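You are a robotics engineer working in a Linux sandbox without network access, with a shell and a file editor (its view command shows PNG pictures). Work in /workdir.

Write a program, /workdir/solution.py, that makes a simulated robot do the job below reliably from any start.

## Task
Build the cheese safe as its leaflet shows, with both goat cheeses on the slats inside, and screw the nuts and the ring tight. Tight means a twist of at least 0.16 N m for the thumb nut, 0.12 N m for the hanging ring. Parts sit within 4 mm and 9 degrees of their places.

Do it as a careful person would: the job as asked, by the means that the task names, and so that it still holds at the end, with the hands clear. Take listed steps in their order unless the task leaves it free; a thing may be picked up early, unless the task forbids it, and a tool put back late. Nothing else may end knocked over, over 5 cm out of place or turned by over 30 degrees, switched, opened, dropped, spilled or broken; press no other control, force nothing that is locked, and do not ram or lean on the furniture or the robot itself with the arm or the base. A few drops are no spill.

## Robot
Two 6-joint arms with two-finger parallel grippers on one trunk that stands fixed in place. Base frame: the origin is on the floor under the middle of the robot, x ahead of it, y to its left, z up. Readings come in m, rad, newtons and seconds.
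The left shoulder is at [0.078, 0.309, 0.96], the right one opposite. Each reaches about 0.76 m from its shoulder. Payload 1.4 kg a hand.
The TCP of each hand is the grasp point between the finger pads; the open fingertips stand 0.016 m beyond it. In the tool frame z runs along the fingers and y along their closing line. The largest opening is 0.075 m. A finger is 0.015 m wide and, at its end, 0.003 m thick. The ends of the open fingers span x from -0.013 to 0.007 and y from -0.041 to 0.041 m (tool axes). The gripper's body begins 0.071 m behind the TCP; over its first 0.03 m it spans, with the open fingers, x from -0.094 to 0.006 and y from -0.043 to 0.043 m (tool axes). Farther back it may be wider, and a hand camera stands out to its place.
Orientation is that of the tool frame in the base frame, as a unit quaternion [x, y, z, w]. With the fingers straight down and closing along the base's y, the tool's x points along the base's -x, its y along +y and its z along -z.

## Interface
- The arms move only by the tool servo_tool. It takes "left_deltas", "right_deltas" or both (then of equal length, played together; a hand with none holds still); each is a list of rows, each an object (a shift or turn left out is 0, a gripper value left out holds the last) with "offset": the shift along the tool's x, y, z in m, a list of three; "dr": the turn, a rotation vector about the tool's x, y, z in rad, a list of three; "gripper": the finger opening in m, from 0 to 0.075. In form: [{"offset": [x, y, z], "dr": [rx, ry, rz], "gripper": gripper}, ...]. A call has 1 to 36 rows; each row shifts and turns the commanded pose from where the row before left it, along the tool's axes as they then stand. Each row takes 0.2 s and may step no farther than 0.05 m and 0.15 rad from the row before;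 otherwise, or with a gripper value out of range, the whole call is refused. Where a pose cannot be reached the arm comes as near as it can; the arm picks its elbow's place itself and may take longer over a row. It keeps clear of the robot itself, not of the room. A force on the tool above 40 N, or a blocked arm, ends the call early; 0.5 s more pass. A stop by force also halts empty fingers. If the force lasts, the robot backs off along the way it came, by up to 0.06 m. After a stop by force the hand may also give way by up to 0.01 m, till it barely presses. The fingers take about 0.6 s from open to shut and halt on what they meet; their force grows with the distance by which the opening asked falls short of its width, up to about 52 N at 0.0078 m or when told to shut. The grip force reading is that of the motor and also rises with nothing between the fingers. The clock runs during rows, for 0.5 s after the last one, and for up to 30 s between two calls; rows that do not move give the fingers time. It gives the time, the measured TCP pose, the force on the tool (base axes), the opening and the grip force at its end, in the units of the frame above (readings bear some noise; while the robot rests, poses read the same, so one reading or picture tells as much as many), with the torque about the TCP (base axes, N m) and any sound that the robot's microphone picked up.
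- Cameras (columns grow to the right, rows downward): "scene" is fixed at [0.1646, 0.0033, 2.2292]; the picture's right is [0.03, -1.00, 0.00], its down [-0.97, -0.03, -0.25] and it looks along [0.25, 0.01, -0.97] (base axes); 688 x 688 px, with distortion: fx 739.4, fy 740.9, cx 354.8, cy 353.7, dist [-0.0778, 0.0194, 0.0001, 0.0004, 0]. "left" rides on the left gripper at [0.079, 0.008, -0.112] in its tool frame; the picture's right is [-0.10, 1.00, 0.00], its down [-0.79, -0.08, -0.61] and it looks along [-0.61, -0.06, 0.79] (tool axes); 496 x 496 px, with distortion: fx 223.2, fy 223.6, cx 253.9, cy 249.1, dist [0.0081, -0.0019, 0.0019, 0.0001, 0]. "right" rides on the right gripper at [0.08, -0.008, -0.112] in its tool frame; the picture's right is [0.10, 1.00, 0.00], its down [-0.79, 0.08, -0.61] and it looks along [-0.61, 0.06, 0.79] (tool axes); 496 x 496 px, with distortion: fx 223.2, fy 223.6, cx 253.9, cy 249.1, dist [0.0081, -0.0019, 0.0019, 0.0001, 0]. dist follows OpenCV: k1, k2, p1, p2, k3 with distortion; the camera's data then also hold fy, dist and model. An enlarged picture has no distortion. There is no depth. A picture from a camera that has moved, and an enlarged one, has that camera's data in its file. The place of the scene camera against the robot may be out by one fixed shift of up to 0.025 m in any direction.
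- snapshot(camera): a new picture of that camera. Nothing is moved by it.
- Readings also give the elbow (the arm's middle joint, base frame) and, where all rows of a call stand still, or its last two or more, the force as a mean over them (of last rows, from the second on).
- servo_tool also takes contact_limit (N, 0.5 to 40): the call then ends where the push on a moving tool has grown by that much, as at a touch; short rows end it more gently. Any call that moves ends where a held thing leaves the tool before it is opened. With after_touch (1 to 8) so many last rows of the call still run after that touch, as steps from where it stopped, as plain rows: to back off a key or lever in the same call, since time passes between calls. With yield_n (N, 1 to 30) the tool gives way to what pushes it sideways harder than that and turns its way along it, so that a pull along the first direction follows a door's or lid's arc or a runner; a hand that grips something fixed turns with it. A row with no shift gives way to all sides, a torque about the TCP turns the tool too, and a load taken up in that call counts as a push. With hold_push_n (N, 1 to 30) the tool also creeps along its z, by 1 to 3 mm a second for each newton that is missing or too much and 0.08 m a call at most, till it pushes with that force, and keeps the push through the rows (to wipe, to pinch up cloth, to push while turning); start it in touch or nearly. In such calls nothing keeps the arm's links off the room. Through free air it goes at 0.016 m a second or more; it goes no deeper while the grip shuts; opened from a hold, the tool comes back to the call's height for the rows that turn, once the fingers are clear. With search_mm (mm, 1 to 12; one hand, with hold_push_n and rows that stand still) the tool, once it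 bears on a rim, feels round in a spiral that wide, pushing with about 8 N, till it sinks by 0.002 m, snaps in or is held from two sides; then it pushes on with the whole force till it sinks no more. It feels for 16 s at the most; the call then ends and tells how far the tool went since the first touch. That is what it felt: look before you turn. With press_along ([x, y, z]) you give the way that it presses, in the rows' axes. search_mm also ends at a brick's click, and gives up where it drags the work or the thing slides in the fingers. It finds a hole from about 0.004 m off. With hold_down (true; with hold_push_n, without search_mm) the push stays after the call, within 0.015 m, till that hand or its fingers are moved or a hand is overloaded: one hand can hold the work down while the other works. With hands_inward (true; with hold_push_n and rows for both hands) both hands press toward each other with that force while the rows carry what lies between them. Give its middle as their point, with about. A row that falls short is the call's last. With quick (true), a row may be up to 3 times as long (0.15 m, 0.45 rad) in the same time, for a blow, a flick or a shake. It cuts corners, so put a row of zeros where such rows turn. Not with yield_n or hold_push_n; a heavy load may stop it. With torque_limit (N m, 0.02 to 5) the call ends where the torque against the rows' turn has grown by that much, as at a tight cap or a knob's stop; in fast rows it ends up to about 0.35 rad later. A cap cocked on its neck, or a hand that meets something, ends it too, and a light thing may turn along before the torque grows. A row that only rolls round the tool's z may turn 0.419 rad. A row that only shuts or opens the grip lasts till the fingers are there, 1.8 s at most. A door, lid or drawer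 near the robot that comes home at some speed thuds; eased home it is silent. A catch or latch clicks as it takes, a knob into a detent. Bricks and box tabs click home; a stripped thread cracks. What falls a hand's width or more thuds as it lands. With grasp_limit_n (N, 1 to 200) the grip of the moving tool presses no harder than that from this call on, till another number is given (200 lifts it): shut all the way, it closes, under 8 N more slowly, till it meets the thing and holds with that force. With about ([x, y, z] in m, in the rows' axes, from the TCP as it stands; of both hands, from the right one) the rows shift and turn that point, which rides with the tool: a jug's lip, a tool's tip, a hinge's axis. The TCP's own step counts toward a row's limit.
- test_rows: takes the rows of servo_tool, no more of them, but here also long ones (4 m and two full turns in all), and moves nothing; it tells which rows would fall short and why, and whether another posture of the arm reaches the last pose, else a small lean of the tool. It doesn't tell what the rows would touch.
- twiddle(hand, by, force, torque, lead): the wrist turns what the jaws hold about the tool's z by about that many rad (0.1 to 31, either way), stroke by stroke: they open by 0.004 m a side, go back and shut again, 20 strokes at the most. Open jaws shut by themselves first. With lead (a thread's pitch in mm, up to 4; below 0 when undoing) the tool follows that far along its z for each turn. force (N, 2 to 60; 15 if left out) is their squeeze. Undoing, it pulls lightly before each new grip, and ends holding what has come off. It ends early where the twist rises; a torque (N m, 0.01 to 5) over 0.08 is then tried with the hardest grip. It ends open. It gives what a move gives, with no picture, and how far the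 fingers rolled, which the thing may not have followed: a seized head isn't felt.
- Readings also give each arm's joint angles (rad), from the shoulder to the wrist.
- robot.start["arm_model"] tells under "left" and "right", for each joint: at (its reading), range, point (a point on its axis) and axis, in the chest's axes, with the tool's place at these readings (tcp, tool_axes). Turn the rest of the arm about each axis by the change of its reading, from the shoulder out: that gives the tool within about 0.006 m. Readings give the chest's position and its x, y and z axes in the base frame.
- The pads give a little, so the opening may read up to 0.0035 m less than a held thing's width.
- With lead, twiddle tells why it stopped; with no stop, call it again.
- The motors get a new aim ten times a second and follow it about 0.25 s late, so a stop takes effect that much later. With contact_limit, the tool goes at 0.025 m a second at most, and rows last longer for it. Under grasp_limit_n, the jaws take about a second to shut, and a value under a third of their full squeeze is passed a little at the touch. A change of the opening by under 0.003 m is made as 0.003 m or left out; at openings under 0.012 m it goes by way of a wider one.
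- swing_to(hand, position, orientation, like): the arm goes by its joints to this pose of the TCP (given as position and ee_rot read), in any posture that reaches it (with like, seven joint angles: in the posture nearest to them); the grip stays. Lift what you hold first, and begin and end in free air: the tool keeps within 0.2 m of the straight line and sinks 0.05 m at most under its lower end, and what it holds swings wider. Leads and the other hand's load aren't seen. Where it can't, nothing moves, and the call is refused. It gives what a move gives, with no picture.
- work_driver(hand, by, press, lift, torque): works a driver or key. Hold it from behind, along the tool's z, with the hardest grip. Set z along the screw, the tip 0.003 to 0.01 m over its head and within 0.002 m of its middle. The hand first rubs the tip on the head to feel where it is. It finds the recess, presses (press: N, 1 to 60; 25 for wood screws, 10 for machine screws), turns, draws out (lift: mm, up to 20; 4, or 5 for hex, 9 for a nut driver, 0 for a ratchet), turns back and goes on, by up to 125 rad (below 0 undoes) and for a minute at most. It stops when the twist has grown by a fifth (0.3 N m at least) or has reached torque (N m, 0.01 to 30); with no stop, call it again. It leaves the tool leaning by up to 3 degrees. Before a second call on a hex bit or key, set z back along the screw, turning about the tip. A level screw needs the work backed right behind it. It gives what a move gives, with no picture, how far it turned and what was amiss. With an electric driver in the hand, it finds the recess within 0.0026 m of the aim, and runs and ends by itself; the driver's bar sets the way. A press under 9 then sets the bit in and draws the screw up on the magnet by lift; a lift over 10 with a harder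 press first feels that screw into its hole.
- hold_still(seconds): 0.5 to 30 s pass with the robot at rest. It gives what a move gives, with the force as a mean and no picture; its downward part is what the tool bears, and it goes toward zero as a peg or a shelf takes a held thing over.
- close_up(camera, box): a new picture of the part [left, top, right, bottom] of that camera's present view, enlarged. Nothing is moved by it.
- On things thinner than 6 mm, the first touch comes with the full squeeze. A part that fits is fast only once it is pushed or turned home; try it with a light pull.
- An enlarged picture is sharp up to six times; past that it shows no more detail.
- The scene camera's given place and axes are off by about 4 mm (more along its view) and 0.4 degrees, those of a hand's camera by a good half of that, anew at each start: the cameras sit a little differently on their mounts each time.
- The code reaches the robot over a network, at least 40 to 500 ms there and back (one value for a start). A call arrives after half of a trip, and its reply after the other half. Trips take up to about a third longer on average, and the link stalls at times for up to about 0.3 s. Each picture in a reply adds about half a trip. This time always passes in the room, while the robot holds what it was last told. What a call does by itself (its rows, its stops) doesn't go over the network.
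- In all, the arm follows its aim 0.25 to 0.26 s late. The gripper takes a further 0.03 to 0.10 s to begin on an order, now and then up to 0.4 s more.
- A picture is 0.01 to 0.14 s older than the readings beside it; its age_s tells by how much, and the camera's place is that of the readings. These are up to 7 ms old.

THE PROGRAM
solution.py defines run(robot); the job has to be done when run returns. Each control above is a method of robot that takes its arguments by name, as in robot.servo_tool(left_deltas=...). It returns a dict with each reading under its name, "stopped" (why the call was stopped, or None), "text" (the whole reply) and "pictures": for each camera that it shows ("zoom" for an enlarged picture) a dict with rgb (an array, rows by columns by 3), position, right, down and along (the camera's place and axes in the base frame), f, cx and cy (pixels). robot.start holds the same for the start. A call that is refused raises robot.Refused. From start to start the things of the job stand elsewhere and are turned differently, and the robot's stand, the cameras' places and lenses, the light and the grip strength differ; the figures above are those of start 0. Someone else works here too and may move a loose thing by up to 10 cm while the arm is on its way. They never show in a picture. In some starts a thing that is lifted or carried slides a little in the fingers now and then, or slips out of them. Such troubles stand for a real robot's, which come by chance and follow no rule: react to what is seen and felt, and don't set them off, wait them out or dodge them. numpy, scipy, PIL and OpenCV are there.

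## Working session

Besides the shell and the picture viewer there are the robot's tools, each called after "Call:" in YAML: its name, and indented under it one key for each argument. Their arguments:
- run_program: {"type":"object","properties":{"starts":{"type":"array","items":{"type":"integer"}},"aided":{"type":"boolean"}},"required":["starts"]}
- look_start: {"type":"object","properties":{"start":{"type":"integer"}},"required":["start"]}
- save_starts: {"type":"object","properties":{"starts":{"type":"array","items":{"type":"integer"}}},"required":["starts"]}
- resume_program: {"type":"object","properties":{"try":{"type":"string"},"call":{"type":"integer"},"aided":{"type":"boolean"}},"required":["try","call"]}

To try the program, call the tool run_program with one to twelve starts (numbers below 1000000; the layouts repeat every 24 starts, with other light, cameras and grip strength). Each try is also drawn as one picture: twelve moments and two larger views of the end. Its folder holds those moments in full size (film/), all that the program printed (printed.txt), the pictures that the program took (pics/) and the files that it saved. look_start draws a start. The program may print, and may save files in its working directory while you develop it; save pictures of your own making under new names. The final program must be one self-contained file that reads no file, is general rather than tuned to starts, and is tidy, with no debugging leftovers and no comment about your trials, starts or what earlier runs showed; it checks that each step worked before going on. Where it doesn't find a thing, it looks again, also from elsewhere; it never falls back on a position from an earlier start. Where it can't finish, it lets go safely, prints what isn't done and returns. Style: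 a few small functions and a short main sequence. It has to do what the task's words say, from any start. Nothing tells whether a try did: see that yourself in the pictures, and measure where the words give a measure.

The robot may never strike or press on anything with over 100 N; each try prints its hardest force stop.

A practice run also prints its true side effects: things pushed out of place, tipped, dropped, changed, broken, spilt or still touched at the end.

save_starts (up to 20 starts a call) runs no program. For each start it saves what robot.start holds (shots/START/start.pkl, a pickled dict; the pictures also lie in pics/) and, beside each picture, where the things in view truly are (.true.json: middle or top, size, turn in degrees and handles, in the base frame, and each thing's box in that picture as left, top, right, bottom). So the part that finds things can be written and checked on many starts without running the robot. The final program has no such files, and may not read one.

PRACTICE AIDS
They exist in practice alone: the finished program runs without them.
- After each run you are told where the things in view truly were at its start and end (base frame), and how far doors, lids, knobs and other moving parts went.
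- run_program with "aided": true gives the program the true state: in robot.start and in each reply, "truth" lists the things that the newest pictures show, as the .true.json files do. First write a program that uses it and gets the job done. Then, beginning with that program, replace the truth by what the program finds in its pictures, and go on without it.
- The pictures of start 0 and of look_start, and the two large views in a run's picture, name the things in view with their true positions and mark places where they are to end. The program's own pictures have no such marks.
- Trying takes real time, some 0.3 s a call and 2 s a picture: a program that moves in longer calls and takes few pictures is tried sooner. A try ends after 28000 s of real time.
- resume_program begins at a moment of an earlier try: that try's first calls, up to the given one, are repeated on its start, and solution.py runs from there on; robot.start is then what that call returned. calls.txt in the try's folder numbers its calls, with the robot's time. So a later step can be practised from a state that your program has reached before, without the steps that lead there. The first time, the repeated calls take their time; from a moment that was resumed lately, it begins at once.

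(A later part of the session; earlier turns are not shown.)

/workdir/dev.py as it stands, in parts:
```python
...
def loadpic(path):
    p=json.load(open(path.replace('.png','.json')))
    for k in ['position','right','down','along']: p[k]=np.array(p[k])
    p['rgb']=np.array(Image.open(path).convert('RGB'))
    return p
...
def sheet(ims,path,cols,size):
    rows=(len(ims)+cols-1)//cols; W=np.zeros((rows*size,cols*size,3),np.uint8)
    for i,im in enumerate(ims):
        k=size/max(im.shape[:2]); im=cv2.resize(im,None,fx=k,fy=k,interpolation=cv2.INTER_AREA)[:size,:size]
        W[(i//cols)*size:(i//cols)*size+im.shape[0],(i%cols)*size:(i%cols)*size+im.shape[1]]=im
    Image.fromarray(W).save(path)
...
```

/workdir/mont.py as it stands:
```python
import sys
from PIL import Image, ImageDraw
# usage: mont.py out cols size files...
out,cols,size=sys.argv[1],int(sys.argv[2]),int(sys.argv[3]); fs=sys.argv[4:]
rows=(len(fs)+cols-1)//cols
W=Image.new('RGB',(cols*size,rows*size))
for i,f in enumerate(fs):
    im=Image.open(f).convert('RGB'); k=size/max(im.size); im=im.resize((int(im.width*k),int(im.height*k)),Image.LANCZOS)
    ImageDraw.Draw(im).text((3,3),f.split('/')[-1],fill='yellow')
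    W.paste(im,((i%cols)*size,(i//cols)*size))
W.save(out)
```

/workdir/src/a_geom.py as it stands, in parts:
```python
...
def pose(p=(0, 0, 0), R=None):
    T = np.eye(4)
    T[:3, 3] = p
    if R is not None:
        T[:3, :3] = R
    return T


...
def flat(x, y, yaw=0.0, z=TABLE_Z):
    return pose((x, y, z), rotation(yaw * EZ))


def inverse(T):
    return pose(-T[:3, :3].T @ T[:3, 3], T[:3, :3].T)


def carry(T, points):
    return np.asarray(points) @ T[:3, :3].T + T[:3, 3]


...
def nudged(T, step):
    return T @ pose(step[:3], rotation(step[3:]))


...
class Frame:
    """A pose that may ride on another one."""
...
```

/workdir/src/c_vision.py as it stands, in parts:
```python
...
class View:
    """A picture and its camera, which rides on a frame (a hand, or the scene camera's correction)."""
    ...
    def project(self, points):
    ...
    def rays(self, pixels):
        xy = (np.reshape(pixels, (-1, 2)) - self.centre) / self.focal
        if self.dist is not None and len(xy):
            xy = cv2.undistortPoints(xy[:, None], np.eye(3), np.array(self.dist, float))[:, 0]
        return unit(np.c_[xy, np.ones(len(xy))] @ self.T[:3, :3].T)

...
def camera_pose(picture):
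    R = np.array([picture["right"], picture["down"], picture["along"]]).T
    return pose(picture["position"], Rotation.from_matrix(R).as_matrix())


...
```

Call:
run_program:
  starts: [12,13,14,15,16,17,18,19,20,21,22,23]

```text
start 12: the program ran to its end; ended at 16 s after 25 calls; force stops 0; side effects: none; picture: runs/010_start12/film.png
truly, at the start (base frame, m): grooved post middle [0.459, -0.305, 0.79], turned -50.0 degrees; gauze panel middle [0.62, -0.145, 0.793], turned 0.0 degrees; oak slat middle [0.408, 0.379, 0.746], turned 90.0 degrees; grooved post middle [0.519, -0.398, 0.79], turned -110.0 degrees; gauze panel middle [0.62, -0.195, 0.793], turned 0.0 degrees; oak slat middle [0.485, 0.573, 0.746], turned -74.0 degrees; grooved post middle [0.625, -0.083, 0.79], turned 38.0 degrees; gauze panel middle [0.62, -0.245, 0.793], turned 0.0 degrees; oak slat middle [0.462, 0.231, 0.746], turned -13.0 degrees; grooved post middle [0.574, -0.394, 0.79], turned -83.0 degrees; gauze panel middle [0.62, -0.295, 0.793], turned 0.0 degrees; oak slat middle [0.417, 0.34, 0.746], turned -97.0 degrees; small goat cheese middle [0.374, 0.251, 0.757], turned 112.0 degrees; small goat cheese middle [0.351, 0.113, 0.757], turned -10.0 degrees; cheese safe roof middle [0.627, 0.364, 0.758], turned -73.0 degrees; thumb nut middle [0.415, 0.113, 0.747], turned -140.0 degrees
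truly, at the end (base frame, m): grooved post middle [0.459, -0.305, 0.79], turned -50.0 degrees; gauze panel middle [0.62, -0.145, 0.793], turned 0.0 degrees; oak slat middle [0.408, 0.379, 0.746], turned 90.0 degrees; grooved post middle [0.519, -0.398, 0.79], turned -110.0 degrees; gauze panel middle [0.62, -0.195, 0.793], turned 0.0 degrees; oak slat middle [0.485, 0.573, 0.746], turned -74.0 degrees; grooved post middle [0.625, -0.083, 0.79], turned 38.0 degrees; gauze panel middle [0.62, -0.245, 0.793], turned 0.0 degrees; oak slat middle [0.462, 0.231, 0.746], turned -13.0 degrees; grooved post middle [0.574, -0.394, 0.79], turned -83.0 degrees; gauze panel middle [0.62, -0.295, 0.793], turned 0.0 degrees; oak slat middle [0.417, 0.34, 0.746], turned -97.0 degrees; small goat cheese middle [0.374, 0.251, 0.757], turned 112.0 degrees; small goat cheese middle [0.351, 0.113, 0.757], turned -10.0 degrees; cheese safe roof middle [0.627, 0.364, 0.758], turned -73.0 degrees; thumb nut middle [0.415, 0.113, 0.747], turned -140.0 degrees
real 16 sim 16.2

start 13: the program ran to its end; ended at 27 s after 25 calls; force stops 0; side effects: none; picture: runs/010_start13/film.png
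truly, at the start (base frame, m): grooved post middle [0.43, -0.359, 0.79], turned -86.0 degrees; gauze panel middle [0.62, -0.245, 0.793], turned 0.0 degrees; oak slat middle [0.39, 0.494, 0.746], turned 42.0 degrees; grooved post middle [0.497, -0.326, 0.79], turned -170.0 degrees; gauze panel middle [0.62, -0.295, 0.793], turned 0.0 degrees; oak slat middle [0.435, 0.355, 0.746], turned -63.0 degrees; grooved post middle [0.724, -0.187, 0.79], turned 176.0 degrees; gauze panel middle [0.62, -0.345, 0.793], turned 0.0 degrees; oak slat middle [0.525, 0.378, 0.746], turned -171.0 degrees; grooved post middle [0.59, -0.493, 0.79], turned 52.0 degrees; gauze panel middle [0.62, -0.395, 0.793], turned 0.0 degrees; oak slat middle [0.357, 0.245, 0.746], turned -2.0 degrees; small goat cheese middle [0.417, 0.179, 0.757], turned 167.0 degrees; small goat cheese middle [0.373, -0.052, 0.757], turned 85.0 degrees; cheese safe roof middle [0.597, 0.177, 0.758], turned 0.0 degrees; thumb nut middle [0.418, 0.037, 0.747], turned 156.0 degrees
truly, at the end (base frame, m): grooved post middle [0.43, -0.359, 0.79], turned -86.0 degrees; gauze panel middle [0.62, -0.245, 0.793], turned 0.0 degrees; oak slat middle [0.39, 0.494, 0.746], turned 42.0 degrees; grooved post middle [0.497, -0.326, 0.79], turned -170.0 degrees; gauze panel middle [0.62, -0.295, 0.793], turned 0.0 degrees; oak slat middle [0.435, 0.355, 0.746], turned -63.0 degrees; grooved post middle [0.724, -0.187, 0.79], turned 176.0 degrees; gauze panel middle [0.62, -0.345, 0.793], turned 0.0 degrees; oak slat middle [0.525, 0.378, 0.746], turned -171.0 degrees; grooved post middle [0.59, -0.493, 0.79], turned 52.0 degrees; gauze panel middle [0.62, -0.395, 0.793], turned 0.0 degrees; oak slat middle [0.357, 0.245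, 0.746], turned -2.0 degrees; small goat cheese middle [0.417, 0.179, 0.757], turned 167.0 degrees; small goat cheese middle [0.373, -0.052, 0.757], turned 85.0 degrees; cheese safe roof middle [0.597, 0.177, 0.758], turned 0.0 degrees; thumb nut middle [0.418, 0.037, 0.747], turned 156.0 degrees
real 19 sim 26.5

start 14: the program ran to its end; ended at 16 s after 25 calls; force stops 0; side effects: none; picture: runs/010_start14/film.png
truly, at the start (base frame, m): grooved post middle [0.393, -0.149, 0.79], turned -95.0 degrees; gauze panel middle [0.62, -0.295, 0.793], turned 0.0 degrees; oak slat middle [0.515, 0.377, 0.746], turned -179.0 degrees; grooved post middle [0.376, -0.32, 0.79], turned -158.0 degrees; gauze panel middle [0.62, -0.345, 0.793], turned 0.0 degrees; oak slat middle [0.438, 0.433, 0.746], turned -145.0 degrees; grooved post middle [0.437, -0.199, 0.79], turned -168.0 degrees; gauze panel middle [0.62, -0.395, 0.793], turned 0.0 degrees; oak slat middle [0.424, 0.273, 0.746], turned -74.0 degrees; grooved post middle [0.459, -0.42, 0.79], turned -166.0 degrees; gauze panel middle [0.62, -0.445, 0.793], turned 0.0 degrees; oak slat middle [0.405, 0.192, 0.746], turned -84.0 degrees; small goat cheese middle [0.459, 0.122, 0.757], turned 52.0 degrees; small goat cheese middle [0.394, 0.007, 0.757], turned -74.0 degrees; cheese safe roof middle [0.614, 0.173, 0.758], turned -89.0 degrees; thumb nut middle [0.408, -0.267, 0.747], turned 80.0 degrees
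truly, at the end (base frame, m): grooved post middle [0.393, -0.149, 0.79], turned -95.0 degrees; gauze panel middle [0.62, -0.295, 0.793], turned 0.0 degrees; oak slat middle [0.515, 0.377, 0.746], turned -179.0 degrees; grooved post middle [0.376, -0.32, 0.79], turned -158.0 degrees; gauze panel middle [0.62, -0.345, 0.793], turned 0.0 degrees; oak slat middle [0.438, 0.433, 0.746], turned -145.0 degrees; grooved post middle [0.437, -0.199, 0.79], turned -168.0 degrees; gauze panel middle [0.62, -0.395, 0.793], turned 0.0 degrees; oak slat middle [0.424, 0.273, 0.746], turned -74.0 degrees; grooved post middle [0.459, -0.42, 0.79], turned -166.0 degrees; gauze panel middle [0.62, -0.445, 0.793], turned 0.0 degrees; oak slat middle [0.405, 0.192, 0.746], turned -84.0 degrees; small goat cheese middle [0.459, 0.122, 0.757], turned 52.0 degrees; small goat cheese middle [0.394, 0.007, 0.757], turned -74.0 degrees; cheese safe roof middle [0.614, 0.173, 0.758], turned -89.0 degrees; thumb nut middle [0.408, -0.267, 0.747], turned 80.0 degrees
real 16 sim 15.6

start 15: the program ran to its end; ended at 19 s after 25 calls; force stops 0; side effects: none; picture: runs/010_start15/film.png
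truly, at the start (base frame, m): grooved post middle [0.527, -0.306, 0.79], turned -165.0 degrees; gauze panel middle [0.62, -0.345, 0.793], turned 0.0 degrees; oak slat middle [0.57, 0.299, 0.746], turned 116.0 degrees; grooved post middle [0.61, -0.298, 0.791], turned 7.0 degrees; gauze panel middle [0.62, -0.395, 0.793], turned 0.0 degrees; oak slat middle [0.425, 0.274, 0.746], turned 141.0 degrees; grooved post middle [0.453, -0.329, 0.79], turned -105.0 degrees; gauze panel middle [0.62, -0.445, 0.793], turned 0.0 degrees; oak slat middle [0.339, 0.28, 0.746], turned -4.0 degrees; grooved post middle [0.52, -0.404, 0.79], turned -8.0 degrees; gauze panel middle [0.62, -0.495, 0.793], turned 0.0 degrees; oak slat middle [0.495, 0.089, 0.746], turned -15.0 degrees; small goat cheese middle [0.391, 0.066, 0.757], turned -31.0 degrees; small goat cheese middle [0.359, -0.022, 0.757], turned -83.0 degrees; cheese safe roof middle [0.669, 0.098, 0.758], turned 94.0 degrees; thumb nut middle [0.352, -0.225, 0.747], turned 1.0 degrees
truly, at the end (base frame, m): grooved post middle [0.527, -0.306, 0.79], turned -165.0 degrees; gauze panel middle [0.62, -0.345, 0.793], turned 0.0 degrees; oak slat middle [0.57, 0.299, 0.746], turned 116.0 degrees; grooved post middle [0.61, -0.298, 0.791], turned 7.0 degrees; gauze panel middle [0.62, -0.395, 0.793], turned 0.0 degrees; oak slat middle [0.425, 0.274, 0.746], turned 141.0 degrees; grooved post middle [0.453, -0.329, 0.79], turned -105.0 degrees; gauze panel middle [0.62, -0.445, 0.793], turned 0.0 degrees; oak slat middle [0.339, 0.28, 0.746], turned -4.0 degrees; grooved post middle [0.52, -0.404, 0.79], turned -8.0 degrees; gauze panel middle [0.62, -0.495, 0.793], turned 0.0 degrees; oak slat middle [0.495, 0.089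, 0.746], turned -15.0 degrees; small goat cheese middle [0.391, 0.066, 0.757], turned -31.0 degrees; small goat cheese middle [0.359, -0.022, 0.757], turned -83.0 degrees; cheese safe roof middle [0.669, 0.098, 0.758], turned 94.0 degrees; thumb nut middle [0.352, -0.225, 0.747], turned 1.0 degrees
real 17 sim 19.1

start 16: the program ran to its end; ended at 16 s after 25 calls; force stops 0; side effects: none; picture: runs/010_start16/film.png
truly, at the start (base frame, m): grooved post middle [0.506, -0.224, 0.79], turned -120.0 degrees; gauze panel middle [0.62, -0.245, 0.793], turned 0.0 degrees; oak slat middle [0.551, 0.399, 0.746], turned 19.0 degrees; grooved post middle [0.448, -0.197, 0.79], turned -155.0 degrees; gauze panel middle [0.62, -0.295, 0.793], turned 0.0 degrees; oak slat middle [0.421, 0.47, 0.746], turned -167.0 degrees; grooved post middle [0.664, -0.186, 0.79], turned -143.0 degrees; gauze panel middle [0.62, -0.345, 0.793], turned 0.0 degrees; oak slat middle [0.431, 0.342, 0.746], turned -59.0 degrees; grooved post middle [0.425, -0.142, 0.79], turned 74.0 degrees; gauze panel middle [0.62, -0.395, 0.793], turned 0.0 degrees; oak slat middle [0.407, 0.255, 0.746], turned 66.0 degrees; small goat cheese middle [0.459, 0.164, 0.757], turned -136.0 degrees; small goat cheese middle [0.36, 0.158, 0.757], turned -166.0 degrees; cheese safe roof middle [0.616, 0.213, 0.758], turned -91.0 degrees; thumb nut middle [0.429, 0.076, 0.747], turned -14.0 degrees
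truly, at the end (base frame, m): grooved post middle [0.506, -0.224, 0.79], turned -120.0 degrees; gauze panel middle [0.62, -0.245, 0.793], turned 0.0 degrees; oak slat middle [0.551, 0.399, 0.746], turned 19.0 degrees; grooved post middle [0.448, -0.197, 0.79], turned -155.0 degrees; gauze panel middle [0.62, -0.295, 0.793], turned 0.0 degrees; oak slat middle [0.421, 0.47, 0.746], turned -167.0 degrees; grooved post middle [0.664, -0.186, 0.79], turned -143.0 degrees; gauze panel middle [0.62, -0.345, 0.793], turned 0.0 degrees; oak slat middle [0.431, 0.342, 0.746], turned -59.0 degrees; grooved post middle [0.425, -0.142, 0.79], turned 74.0 degrees; gauze panel middle [0.62, -0.395, 0.793], turned 0.0 degrees; oak slat middle [0.407, 0.255, 0.746], turned 66.0 degrees; small goat cheese middle [0.459, 0.164, 0.757], turned -136.0 degrees; small goat cheese middle [0.36, 0.158, 0.757], turned -166.0 degrees; cheese safe roof middle [0.616, 0.213, 0.758], turned -91.0 degrees; thumb nut middle [0.429, 0.076, 0.747], turned -14.0 degrees
real 16 sim 16.3

start 17: the program ran to its end; ended at 19 s after 25 calls; force stops 0; side effects: none; picture: runs/010_start17/film.png
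truly, at the start (base frame, m): grooved post middle [0.509, -0.215, 0.79], turned -161.0 degrees; gauze panel middle [0.62, -0.245, 0.793], turned 0.0 degrees; oak slat middle [0.382, 0.375, 0.746], turned 30.0 degrees; grooved post middle [0.723, -0.38, 0.79], turned 100.0 degrees; gauze panel middle [0.62, -0.295, 0.793], turned 0.0 degrees; oak slat middle [0.53, 0.454, 0.746], turned -104.0 degrees; grooved post middle [0.45, -0.259, 0.79], turned -70.0 degrees; gauze panel middle [0.62, -0.345, 0.793], turned 0.0 degrees; oak slat middle [0.427, 0.289, 0.746], turned -96.0 degrees; grooved post middle [0.407, -0.346, 0.79], turned -147.0 degrees; gauze panel middle [0.62, -0.395, 0.793], turned 0.0 degrees; oak slat middle [0.425, 0.235, 0.746], turned -92.0 degrees; small goat cheese middle [0.425, 0.172, 0.757], turned -164.0 degrees; small goat cheese middle [0.396, 0.055, 0.757], turned -115.0 degrees; cheese safe roof middle [0.631, 0.252, 0.758], turned -113.0 degrees; thumb nut middle [0.432, -0.206, 0.747], turned 166.0 degrees
truly, at the end (base frame, m): grooved post middle [0.509, -0.215, 0.79], turned -161.0 degrees; gauze panel middle [0.62, -0.245, 0.793], turned 0.0 degrees; oak slat middle [0.382, 0.375, 0.746], turned 30.0 degrees; grooved post middle [0.723, -0.38, 0.79], turned 100.0 degrees; gauze panel middle [0.62, -0.295, 0.793], turned 0.0 degrees; oak slat middle [0.53, 0.454, 0.746], turned -104.0 degrees; grooved post middle [0.45, -0.259, 0.79], turned -70.0 degrees; gauze panel middle [0.62, -0.345, 0.793], turned 0.0 degrees; oak slat middle [0.427, 0.289, 0.746], turned -96.0 degrees; grooved post middle [0.407, -0.346, 0.79], turned -147.0 degrees; gauze panel middle [0.62, -0.395, 0.793], turned 0.0 degrees; oak slat middle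 [0.425, 0.235, 0.746], turned -92.0 degrees; small goat cheese middle [0.425, 0.172, 0.757], turned -164.0 degrees; small goat cheese middle [0.396, 0.055, 0.757], turned -115.0 degrees; cheese safe roof middle [0.631, 0.252, 0.758], turned -113.0 degrees; thumb nut middle [0.432, -0.206, 0.747], turned 166.0 degrees
real 18 sim 18.7

start 18: the program ran to its end; ended at 19 s after 25 calls; force stops 0; side effects: none; picture: runs/010_start18/film.png
truly, at the start (base frame, m): grooved post middle [0.489, -0.339, 0.79], turned -29.0 degrees; gauze panel middle [0.62, -0.345, 0.793], turned 0.0 degrees; oak slat middle [0.589, 0.354, 0.746], turned -6.0 degrees; grooved post middle [0.512, -0.292, 0.79], turned -92.0 degrees; gauze panel middle [0.62, -0.395, 0.793], turned 0.0 degrees; oak slat middle [0.415, 0.144, 0.746], turned -88.0 degrees; grooved post middle [0.38, -0.527, 0.79], turned -128.0 degrees; gauze panel middle [0.62, -0.445, 0.793], turned 0.0 degrees; oak slat middle [0.405, 0.105, 0.746], turned -94.0 degrees; grooved post middle [0.417, -0.254, 0.79], turned 34.0 degrees; gauze panel middle [0.62, -0.495, 0.793], turned 0.0 degrees; oak slat middle [0.494, 0.053, 0.746], turned 178.0 degrees; small goat cheese middle [0.396, 0.343, 0.757], turned 99.0 degrees; small goat cheese middle [0.386, -0.034, 0.757], turned -114.0 degrees; cheese safe roof middle [0.622, 0.14, 0.758], turned -92.0 degrees; thumb nut middle [0.367, -0.103, 0.747], turned 8.0 degrees
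truly, at the end (base frame, m): grooved post middle [0.489, -0.339, 0.79], turned -29.0 degrees; gauze panel middle [0.62, -0.345, 0.793], turned 0.0 degrees; oak slat middle [0.589, 0.354, 0.746], turned -6.0 degrees; grooved post middle [0.512, -0.292, 0.79], turned -92.0 degrees; gauze panel middle [0.62, -0.395, 0.793], turned 0.0 degrees; oak slat middle [0.415, 0.144, 0.746], turned -88.0 degrees; grooved post middle [0.38, -0.527, 0.79], turned -128.0 degrees; gauze panel middle [0.62, -0.445, 0.793], turned 0.0 degrees; oak slat middle [0.405, 0.105, 0.746], turned -94.0 degrees; grooved post middle [0.417, -0.254, 0.79], turned 34.0 degrees; gauze panel middle [0.62, -0.495, 0.793], turned 0.0 degrees; oak slat middle [0.494, 0.053, 0.746], turned 178.0 degrees; small goat cheese middle [0.396, 0.343, 0.757], turned 99.0 degrees; small goat cheese middle [0.386, -0.034, 0.757], turned -114.0 degrees; cheese safe roof middle [0.622, 0.14, 0.758], turned -92.0 degrees; thumb nut middle [0.367, -0.103, 0.747], turned 8.0 degrees
real 18 sim 19.2

start 19: the program ran to its end; ended at 16 s after 25 calls; force stops 0; side effects: none; picture: runs/010_start19/film.png
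truly, at the start (base frame, m): grooved post middle [0.502, -0.182, 0.79], turned 156.0 degrees; gauze panel middle [0.67, -0.195, 0.793], turned 0.0 degrees; oak slat middle [0.438, 0.485, 0.746], turned -39.0 degrees; grooved post middle [0.47, 0.015, 0.79], turned -20.0 degrees; gauze panel middle [0.67, -0.245, 0.793], turned 0.0 degrees; oak slat middle [0.691, 0.437, 0.746], turned 65.0 degrees; grooved post middle [0.499, -0.32, 0.79], turned 151.0 degrees; gauze panel middle [0.67, -0.295, 0.793], turned 0.0 degrees; oak slat middle [0.51, 0.188, 0.746], turned 9.0 degrees; grooved post middle [0.567, -0.357, 0.79], turned 150.0 degrees; gauze panel middle [0.67, -0.345, 0.793], turned 0.0 degrees; oak slat middle [0.503, 0.338, 0.746], turned -70.0 degrees; small goat cheese middle [0.444, 0.209, 0.757], turned -84.0 degrees; small goat cheese middle [0.427, 0.114, 0.757], turned -90.0 degrees; cheese safe roof middle [0.684, 0.242, 0.758], turned -85.0 degrees; thumb nut middle [0.395, 0.013, 0.747], turned -107.0 degrees
truly, at the end (base frame, m): grooved post middle [0.502, -0.182, 0.79], turned 156.0 degrees; gauze panel middle [0.67, -0.195, 0.793], turned 0.0 degrees; oak slat middle [0.438, 0.485, 0.746], turned -39.0 degrees; grooved post middle [0.47, 0.015, 0.79], turned -20.0 degrees; gauze panel middle [0.67, -0.245, 0.793], turned 0.0 degrees; oak slat middle [0.691, 0.437, 0.746], turned 65.0 degrees; grooved post middle [0.499, -0.32, 0.79], turned 151.0 degrees; gauze panel middle [0.67, -0.295, 0.793], turned 0.0 degrees; oak slat middle [0.51, 0.188, 0.746], turned 9.0 degrees; grooved post middle [0.567, -0.357, 0.79], turned 150.0 degrees; gauze panel middle [0.67, -0.345, 0.793], turned 0.0 degrees; oak slat middle [0.503, 0.338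, 0.746], turned -70.0 degrees; small goat cheese middle [0.444, 0.209, 0.757], turned -84.0 degrees; small goat cheese middle [0.427, 0.114, 0.757], turned -90.0 degrees; cheese safe roof middle [0.684, 0.242, 0.758], turned -85.0 degrees; thumb nut middle [0.395, 0.013, 0.747], turned -107.0 degrees
real 17 sim 15.8

start 20: the program ran to its end; ended at 18 s after 25 calls; force stops 0; side effects: none; picture: runs/010_start20/film.png
truly, at the start (base frame, m): grooved post middle [0.349, -0.393, 0.79], turned -136.0 degrees; gauze panel middle [0.62, -0.345, 0.793], turned 0.0 degrees; oak slat middle [0.681, 0.263, 0.746], turned -142.0 degrees; grooved post middle [0.489, -0.518, 0.79], turned -36.0 degrees; gauze panel middle [0.62, -0.395, 0.793], turned 0.0 degrees; oak slat middle [0.384, 0.261, 0.746], turned -79.0 degrees; grooved post middle [0.673, -0.287, 0.79], turned 145.0 degrees; gauze panel middle [0.62, -0.445, 0.793], turned 0.0 degrees; oak slat middle [0.412, 0.328, 0.746], turned 80.0 degrees; grooved post middle [0.36, -0.328, 0.79], turned -44.0 degrees; gauze panel middle [0.62, -0.495, 0.793], turned 0.0 degrees; oak slat middle [0.485, 0.032, 0.746], turned 166.0 degrees; small goat cheese middle [0.402, 0.069, 0.757], turned 3.0 degrees; small goat cheese middle [0.421, -0.091, 0.757], turned -19.0 degrees; cheese safe roof middle [0.62, 0.091, 0.758], turned -91.0 degrees; thumb nut middle [0.362, -0.208, 0.747], turned -45.0 degrees
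truly, at the end (base frame, m): grooved post middle [0.349, -0.393, 0.79], turned -136.0 degrees; gauze panel middle [0.62, -0.345, 0.793], turned 0.0 degrees; oak slat middle [0.681, 0.263, 0.746], turned -142.0 degrees; grooved post middle [0.489, -0.518, 0.79], turned -36.0 degrees; gauze panel middle [0.62, -0.395, 0.793], turned 0.0 degrees; oak slat middle [0.384, 0.261, 0.746], turned -79.0 degrees; grooved post middle [0.673, -0.287, 0.79], turned 145.0 degrees; gauze panel middle [0.62, -0.445, 0.793], turned 0.0 degrees; oak slat middle [0.412, 0.328, 0.746], turned 80.0 degrees; grooved post middle [0.36, -0.328, 0.79], turned -44.0 degrees; gauze panel middle [0.62, -0.495, 0.793], turned 0.0 degrees; oak slat middle [0.485, 0.032, 0.746], turned 166.0 degrees; small goat cheese middle [0.402, 0.069, 0.757], turned 3.0 degrees; small goat cheese middle [0.421, -0.091, 0.757], turned -19.0 degrees; cheese safe roof middle [0.62, 0.091, 0.758], turned -91.0 degrees; thumb nut middle [0.362, -0.208, 0.747], turned -45.0 degrees
real 17 sim 17.9

start 21: the program ran to its end; ended at 18 s after 25 calls; force stops 0; side effects: none; picture: runs/010_start21/film.png
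truly, at the start (base frame, m): grooved post middle [0.423, -0.309, 0.79], turned 40.0 degrees; gauze panel middle [0.62, -0.245, 0.793], turned 0.0 degrees; oak slat middle [0.559, 0.358, 0.746], turned 91.0 degrees; grooved post middle [0.746, -0.073, 0.79], turned 98.0 degrees; gauze panel middle [0.62, -0.295, 0.793], turned 0.0 degrees; oak slat middle [0.357, 0.156, 0.746], turned -9.0 degrees; grooved post middle [0.722, -0.136, 0.79], turned -130.0 degrees; gauze panel middle [0.62, -0.345, 0.793], turned 0.0 degrees; oak slat middle [0.43, 0.299, 0.746], turned -92.0 degrees; grooved post middle [0.373, -0.177, 0.79], turned 74.0 degrees; gauze panel middle [0.62, -0.395, 0.793], turned 0.0 degrees; oak slat middle [0.412, 0.493, 0.746], turned 151.0 degrees; small goat cheese middle [0.431, 0.21, 0.757], turned 124.0 degrees; small goat cheese middle [0.429, 0.117, 0.757], turned -76.0 degrees; cheese safe roof middle [0.626, 0.188, 0.758], turned -164.0 degrees; thumb nut middle [0.43, -0.189, 0.747], turned 101.0 degrees
truly, at the end (base frame, m): grooved post middle [0.423, -0.309, 0.79], turned 40.0 degrees; gauze panel middle [0.62, -0.245, 0.793], turned 0.0 degrees; oak slat middle [0.559, 0.358, 0.746], turned 91.0 degrees; grooved post middle [0.746, -0.073, 0.79], turned 98.0 degrees; gauze panel middle [0.62, -0.295, 0.793], turned 0.0 degrees; oak slat middle [0.357, 0.156, 0.746], turned -9.0 degrees; grooved post middle [0.722, -0.136, 0.79], turned -130.0 degrees; gauze panel middle [0.62, -0.345, 0.793], turned 0.0 degrees; oak slat middle [0.43, 0.299, 0.746], turned -92.0 degrees; grooved post middle [0.373, -0.177, 0.79], turned 74.0 degrees; gauze panel middle [0.62, -0.395, 0.793], turned 0.0 degrees; oak slat middle [0.412, 0.493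, 0.746], turned 151.0 degrees; small goat cheese middle [0.431, 0.21, 0.757], turned 124.0 degrees; small goat cheese middle [0.429, 0.117, 0.757], turned -76.0 degrees; cheese safe roof middle [0.626, 0.188, 0.758], turned -164.0 degrees; thumb nut middle [0.43, -0.189, 0.747], turned 101.0 degrees
real 16 sim 18.1

start 22: the program ran to its end; ended at 21 s after 25 calls; force stops 0; side effects: none; picture: runs/010_start22/film.png
truly, at the start (base frame, m): grooved post middle [0.361, -0.206, 0.79], turned 28.0 degrees; gauze panel middle [0.62, -0.345, 0.793], turned 0.0 degrees; oak slat middle [0.585, 0.312, 0.746], turned -68.0 degrees; grooved post middle [0.508, -0.446, 0.79], turned 98.0 degrees; gauze panel middle [0.62, -0.395, 0.793], turned 0.0 degrees; oak slat middle [0.46, 0.232, 0.746], turned -17.0 degrees; grooved post middle [0.401, -0.399, 0.79], turned -58.0 degrees; gauze panel middle [0.62, -0.445, 0.793], turned 0.0 degrees; oak slat middle [0.359, 0.336, 0.746], turned -167.0 degrees; grooved post middle [0.375, -0.339, 0.79], turned -45.0 degrees; gauze panel middle [0.62, -0.495, 0.793], turned 0.0 degrees; oak slat middle [0.398, 0.129, 0.746], turned -113.0 degrees; small goat cheese middle [0.451, 0.025, 0.757], turned -98.0 degrees; small goat cheese middle [0.363, 0.001, 0.757], turned -119.0 degrees; cheese safe roof middle [0.602, 0.132, 0.758], turned -91.0 degrees; thumb nut middle [0.614, -0.005, 0.747], turned -179.0 degrees
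truly, at the end (base frame, m): grooved post middle [0.361, -0.206, 0.79], turned 28.0 degrees; gauze panel middle [0.62, -0.345, 0.793], turned 0.0 degrees; oak slat middle [0.585, 0.312, 0.746], turned -68.0 degrees; grooved post middle [0.508, -0.446, 0.79], turned 98.0 degrees; gauze panel middle [0.62, -0.395, 0.793], turned 0.0 degrees; oak slat middle [0.46, 0.232, 0.746], turned -17.0 degrees; grooved post middle [0.401, -0.399, 0.79], turned -58.0 degrees; gauze panel middle [0.62, -0.445, 0.793], turned 0.0 degrees; oak slat middle [0.359, 0.336, 0.746], turned -167.0 degrees; grooved post middle [0.375, -0.339, 0.79], turned -45.0 degrees; gauze panel middle [0.62, -0.495, 0.793], turned 0.0 degrees; oak slat middle [0.398, 0.129, 0.746], turned -113.0 degrees; small goat cheese middle [0.451, 0.025, 0.757], turned -98.0 degrees; small goat cheese middle [0.363, 0.001, 0.757], turned -119.0 degrees; cheese safe roof middle [0.602, 0.132, 0.758], turned -91.0 degrees; thumb nut middle [0.614, -0.005, 0.747], turned -179.0 degrees
real 18 sim 21.2

start 23: the program ran to its end; ended at 19 s after 25 calls; force stops 0; side effects: none; picture: runs/010_start23/film.png
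truly, at the start (base frame, m): grooved post middle [0.538, -0.658, 0.79], turned -108.0 degrees; gauze panel middle [0.47, -0.395, 0.793], turned 0.0 degrees; oak slat middle [0.233, 0.267, 0.746], turned 31.0 degrees; grooved post middle [0.283, -0.341, 0.79], turned 95.0 degrees; gauze panel middle [0.47, -0.445, 0.793], turned 0.0 degrees; oak slat middle [0.252, 0.13, 0.746], turned -97.0 degrees; grooved post middle [0.255, -0.249, 0.79], turned -176.0 degrees; gauze panel middle [0.47, -0.495, 0.793], turned 0.0 degrees; oak slat middle [0.28, -0.073, 0.746], turned -101.0 degrees; grooved post middle [0.253, -0.398, 0.79], turned 52.0 degrees; gauze panel middle [0.47, -0.545, 0.793], turned 0.0 degrees; oak slat middle [0.309, 0.038, 0.746], turned 12.0 degrees; small goat cheese middle [0.351, 0.253, 0.757], turned -84.0 degrees; small goat cheese middle [0.573, -0.143, 0.757], turned -96.0 degrees; cheese safe roof middle [0.485, 0.064, 0.758], turned -107.0 degrees; thumb nut middle [0.172, -0.053, 0.747], turned 49.0 degrees
truly, at the end (base frame, m): grooved post middle [0.538, -0.658, 0.79], turned -108.0 degrees; gauze panel middle [0.47, -0.395, 0.793], turned 0.0 degrees; oak slat middle [0.233, 0.267, 0.746], turned 31.0 degrees; grooved post middle [0.283, -0.341, 0.79], turned 95.0 degrees; gauze panel middle [0.47, -0.445, 0.793], turned 0.0 degrees; oak slat middle [0.252, 0.13, 0.746], turned -97.0 degrees; grooved post middle [0.255, -0.249, 0.79], turned -176.0 degrees; gauze panel middle [0.47, -0.495, 0.793], turned 0.0 degrees; oak slat middle [0.28, -0.073, 0.746], turned -101.0 degrees; grooved post middle [0.253, -0.398, 0.79], turned 52.0 degrees; gauze panel middle [0.47, -0.545, 0.793], turned 0.0 degrees; oak slat middle [0.309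, 0.038, 0.746], turned 12.0 degrees; small goat cheese middle [0.351, 0.253, 0.757], turned -84.0 degrees; small goat cheese middle [0.573, -0.143, 0.757], turned -96.0 degrees; cheese safe roof middle [0.485, 0.064, 0.758], turned -107.0 degrees; thumb nut middle [0.172, -0.053, 0.747], turned 49.0 degrees
real 16 sim 19.4
```

```bash
cd /workdir; ls runs/010_start12/pics/*.png | tr '\n' ' '; python3 mont.py tmp/m0.png 6 330 $(for i in $(seq 0 23); do ls runs/0{09,10}_start$i/pics/003_scene.png 2>/dev/null; done)
```

```text
runs/010_start12/pics/000_left.png runs/010_start12/pics/000_right.png runs/010_start12/pics/000_scene.png runs/010_start12/pics/003_scene.png runs/010_start12/pics/004_zoom.png runs/010_start12/pics/005_zoom.png runs/010_start12/pics/006_zoom.png runs/010_start12/pics/007_zoom.png runs/010_start12/pics/008_zoom.png runs/010_start12/pics/009_zoom.png runs/010_start12/pics/011_left.png runs/010_start12/pics/013_left.png runs/010_start12/pics/016_left.png runs/010_start12/pics/017_zoom.png runs/010_start12/pics/020_right.png runs/010_start12/pics/022_right.png runs/010_start12/pics/025_right.png runs/010_start12/pics/026_zoom.png 
```

View /workdir/tmp/m0.png

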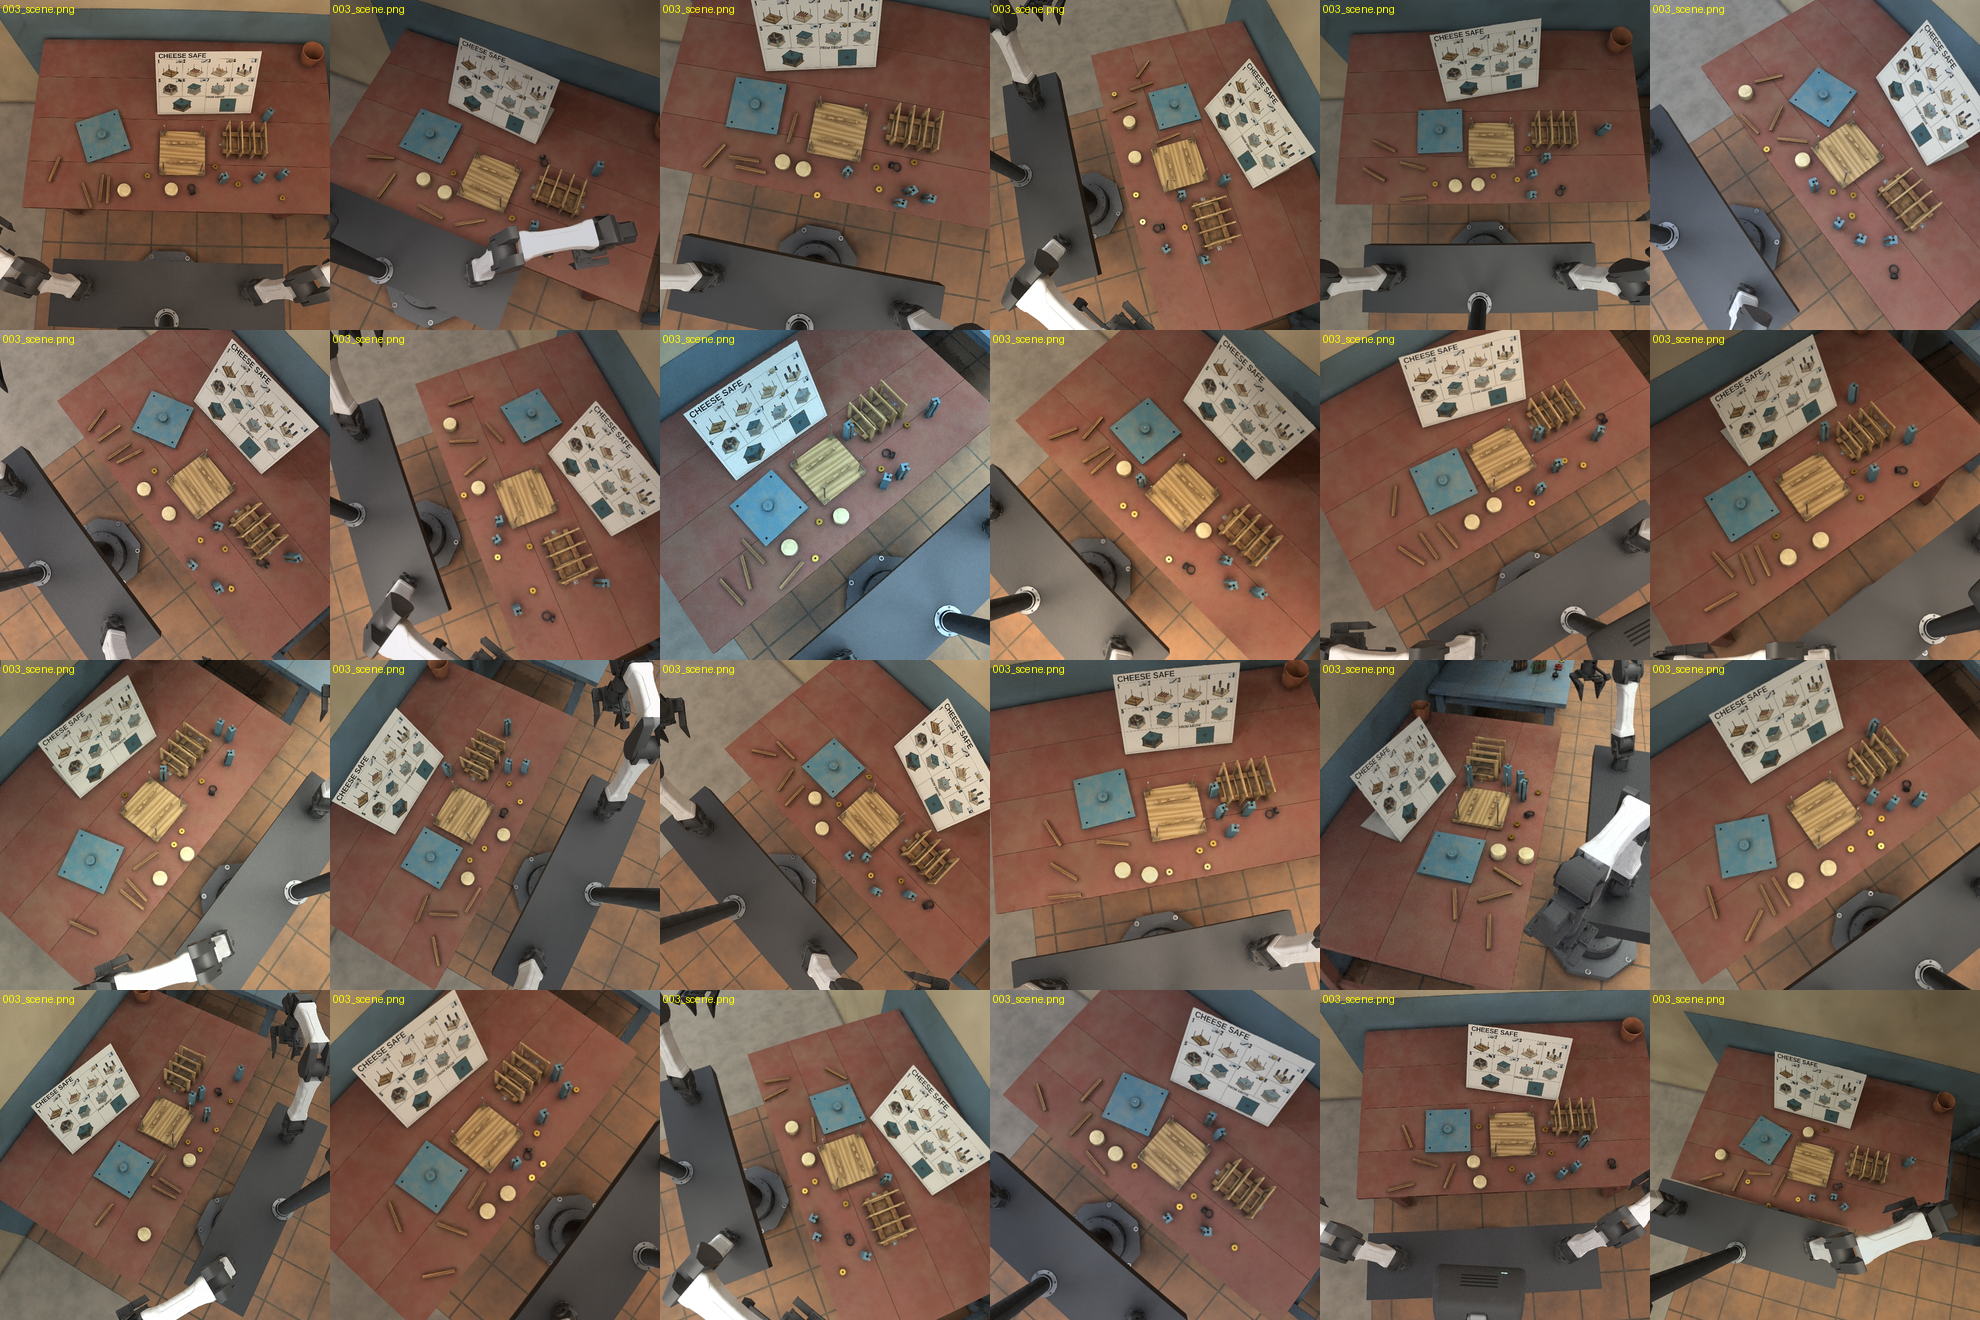

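```bash
cd /workdir; python3 - <<'E'
exec(open('/workdir/dev.py').read())
ims=[]
for f,c,k in (('runs/009_start2/pics/009_zoom.png',None,1),('runs/010_start16/pics/009_zoom.png',None,1),('runs/010_start14/pics/020_right.png',None,1),('runs/010_start14/pics/017_zoom.png',None,1)):
    ims.append(loadpic(f)['rgb'])
sheet(ims,'tmp/a.png',2,760)
E
```

```text
(no output)
```

View /workdir/tmp/a.png

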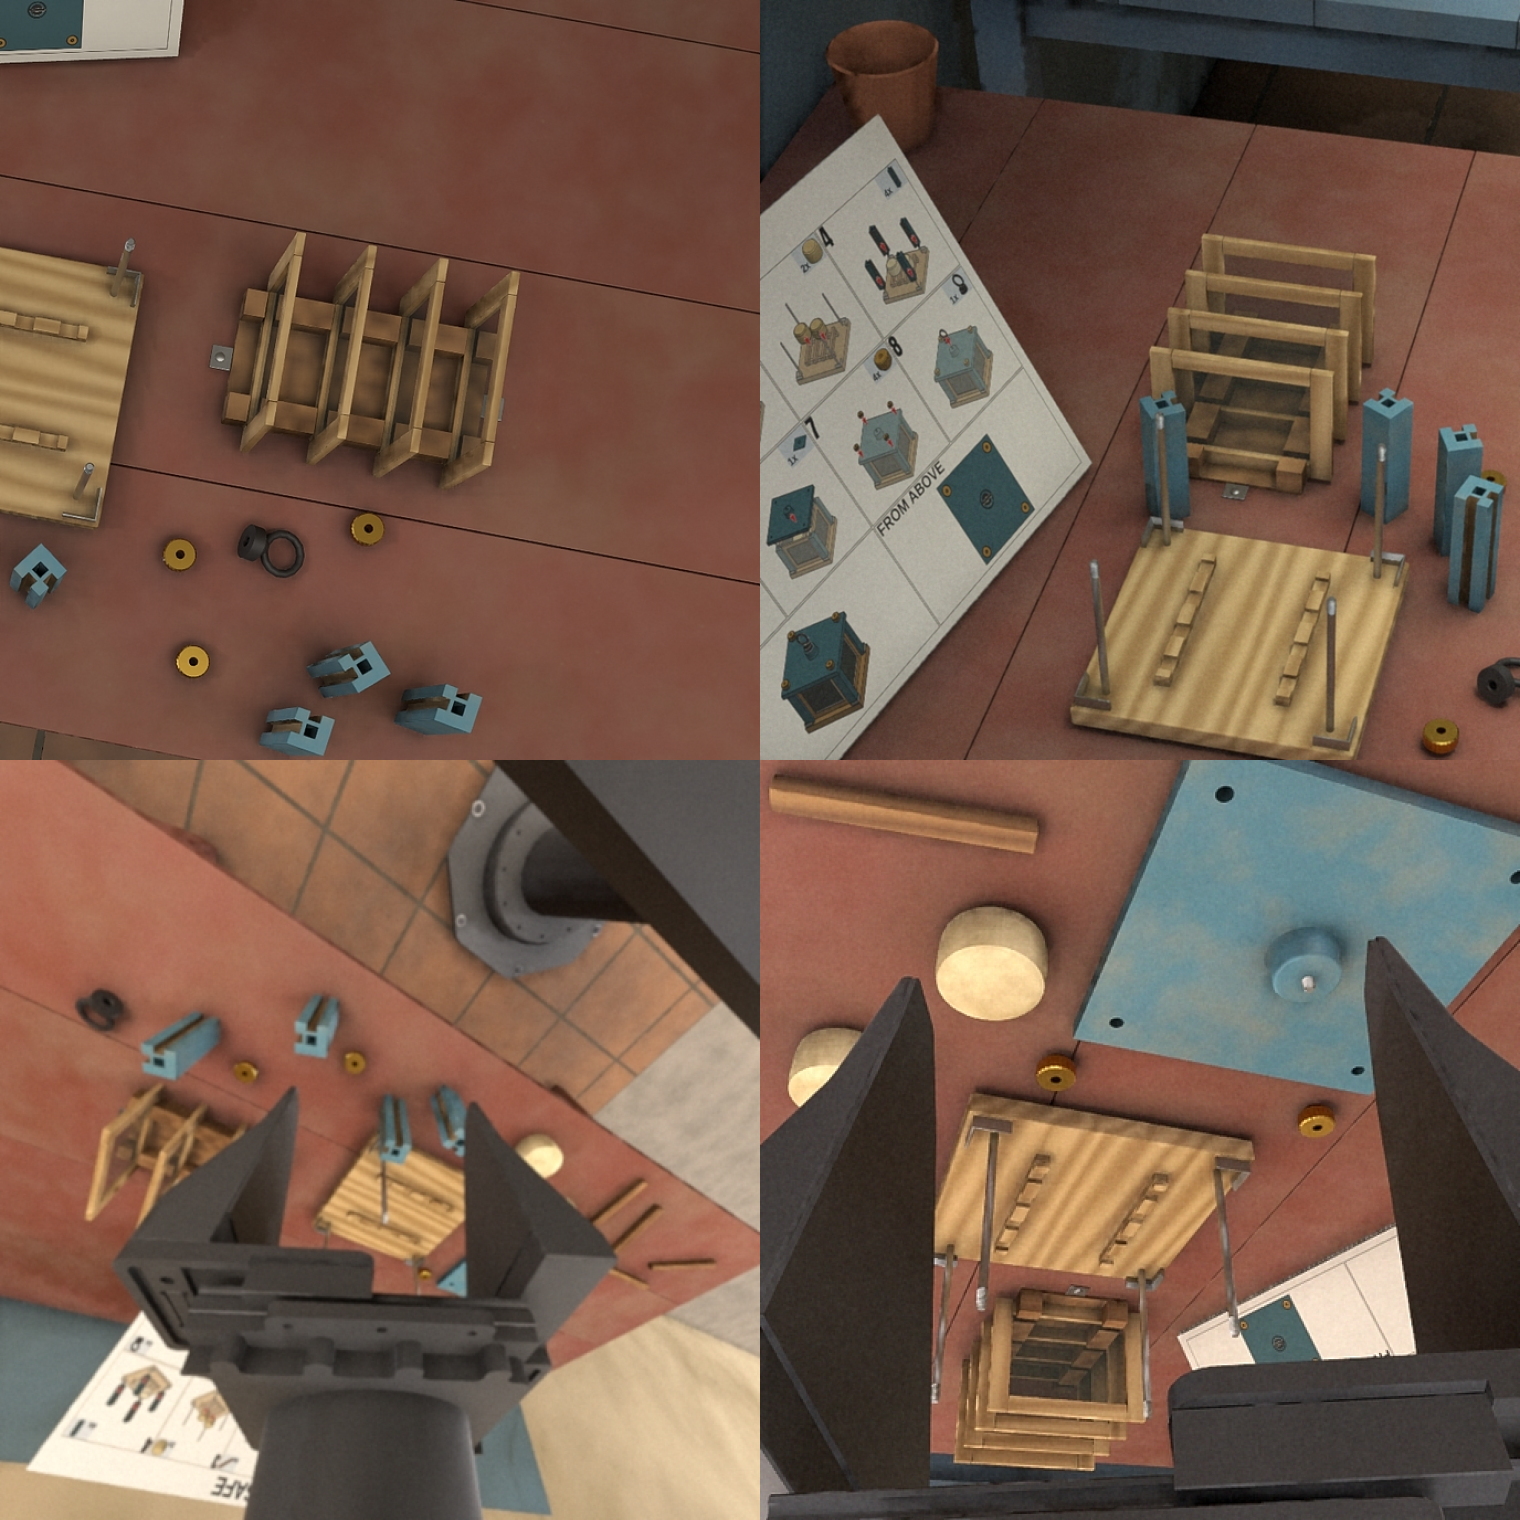

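```bash
cd /workdir
python3 - <<'E'
exec(open('/workdir/dev.py').read())
from scipy.optimize import least_squares
log=pickle.load(open('runs/009_start0/log.pkl','rb'))
r=[r for n,a,r in log if n=='snapshot' and a['camera']=='left'][0]
print({k:v for k,v in r.items() if k.startswith('left') or k=='pictures'})
print([r['pictures'] for n,a,r in log if n=='close_up'][-1],[a for n,a,r in log if n=='close_up'][-1])
sc=Frame(pose((0.6,0,0.74))); m0=inverse(sc.T); sc.local=nudged(sc.local,vec(0.0038,-0.0143,-0.003,-0.001,0.0002,-0.0073))
p=loadpic('runs/009_start0/pics/003_scene.png'); v=View(p,sc,m0@camera_pose(p))
def onz(u,z):
    d=v.rays(np.array(u,float))[0]; o=v.T[:3,3]; return o+d*(z-o[2])/d[2]
px=np.array([(328,239),(533,238),(323,108),(545,106.5)])
def f(x):
    P=[(0,x[3],0),(0,-x[3],0),(x[4],x[3],x[5]),(x[4],-x[3],x[5])]
    return (v.project(carry(flat(*x[:3]),P))-px).ravel()
s=least_squares(f,[0.8,-0.1,0,0.2,0.2,0.2]); print(s.x,s.fun)
for u in [(110,540),(590,548),(100,680)]: print(onz(u,0.9))
for u in [(47,432),(660,443),(92,83)]: print(onz(u,0.74))
E
```

```text
{'pictures': {'left': {'position': array([0.261 , 0.3205, 1.1109]), 'right': array([ 0.5063,  0.8624, -0.0007]), 'down': array([ 0.6812, -0.3995,  0.6136]), 'along': array([ 0.5288, -0.3111, -0.7897]), 'f': 223.2, 'cx': 253.9, 'cy': 249.1, 'fy': 223.6, 'dist': array([ 0.0081, -0.0019,  0.0019,  0.0001,  0.    ]), 'model': 'radial', 'age_s': 0.101}}}
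{'zoom': {'position': array([ 0.4126, -0.4494,  1.0875]), 'right': array([-0.9424,  0.3338, -0.0247]), 'down': array([0.1842, 0.5787, 0.7945]), 'along': array([ 0.2795,  0.744 , -0.6068]), 'f': 583.3, 'cx': 245.0, 'cy': 207.1, 'age_s': 0.1}} {'camera': 'right', 'box': [160, 170, 350, 360]}
[ 0.8091 -0.1583  0.0364  0.2237  0.2085  0.1804] [-0.8376  0.537  -0.1079 -0.5277  0.7841 -0.0589  0.0971  0.0482]
[0.1595 0.4225 0.9   ]
[ 0.1652 -0.4217  0.9   ]
[-0.0737  0.4193  0.9   ]
[0.3684 0.6262 0.74  ]
[ 0.3746 -0.627   0.74  ]
[1.1858 0.629  0.74  ]
```

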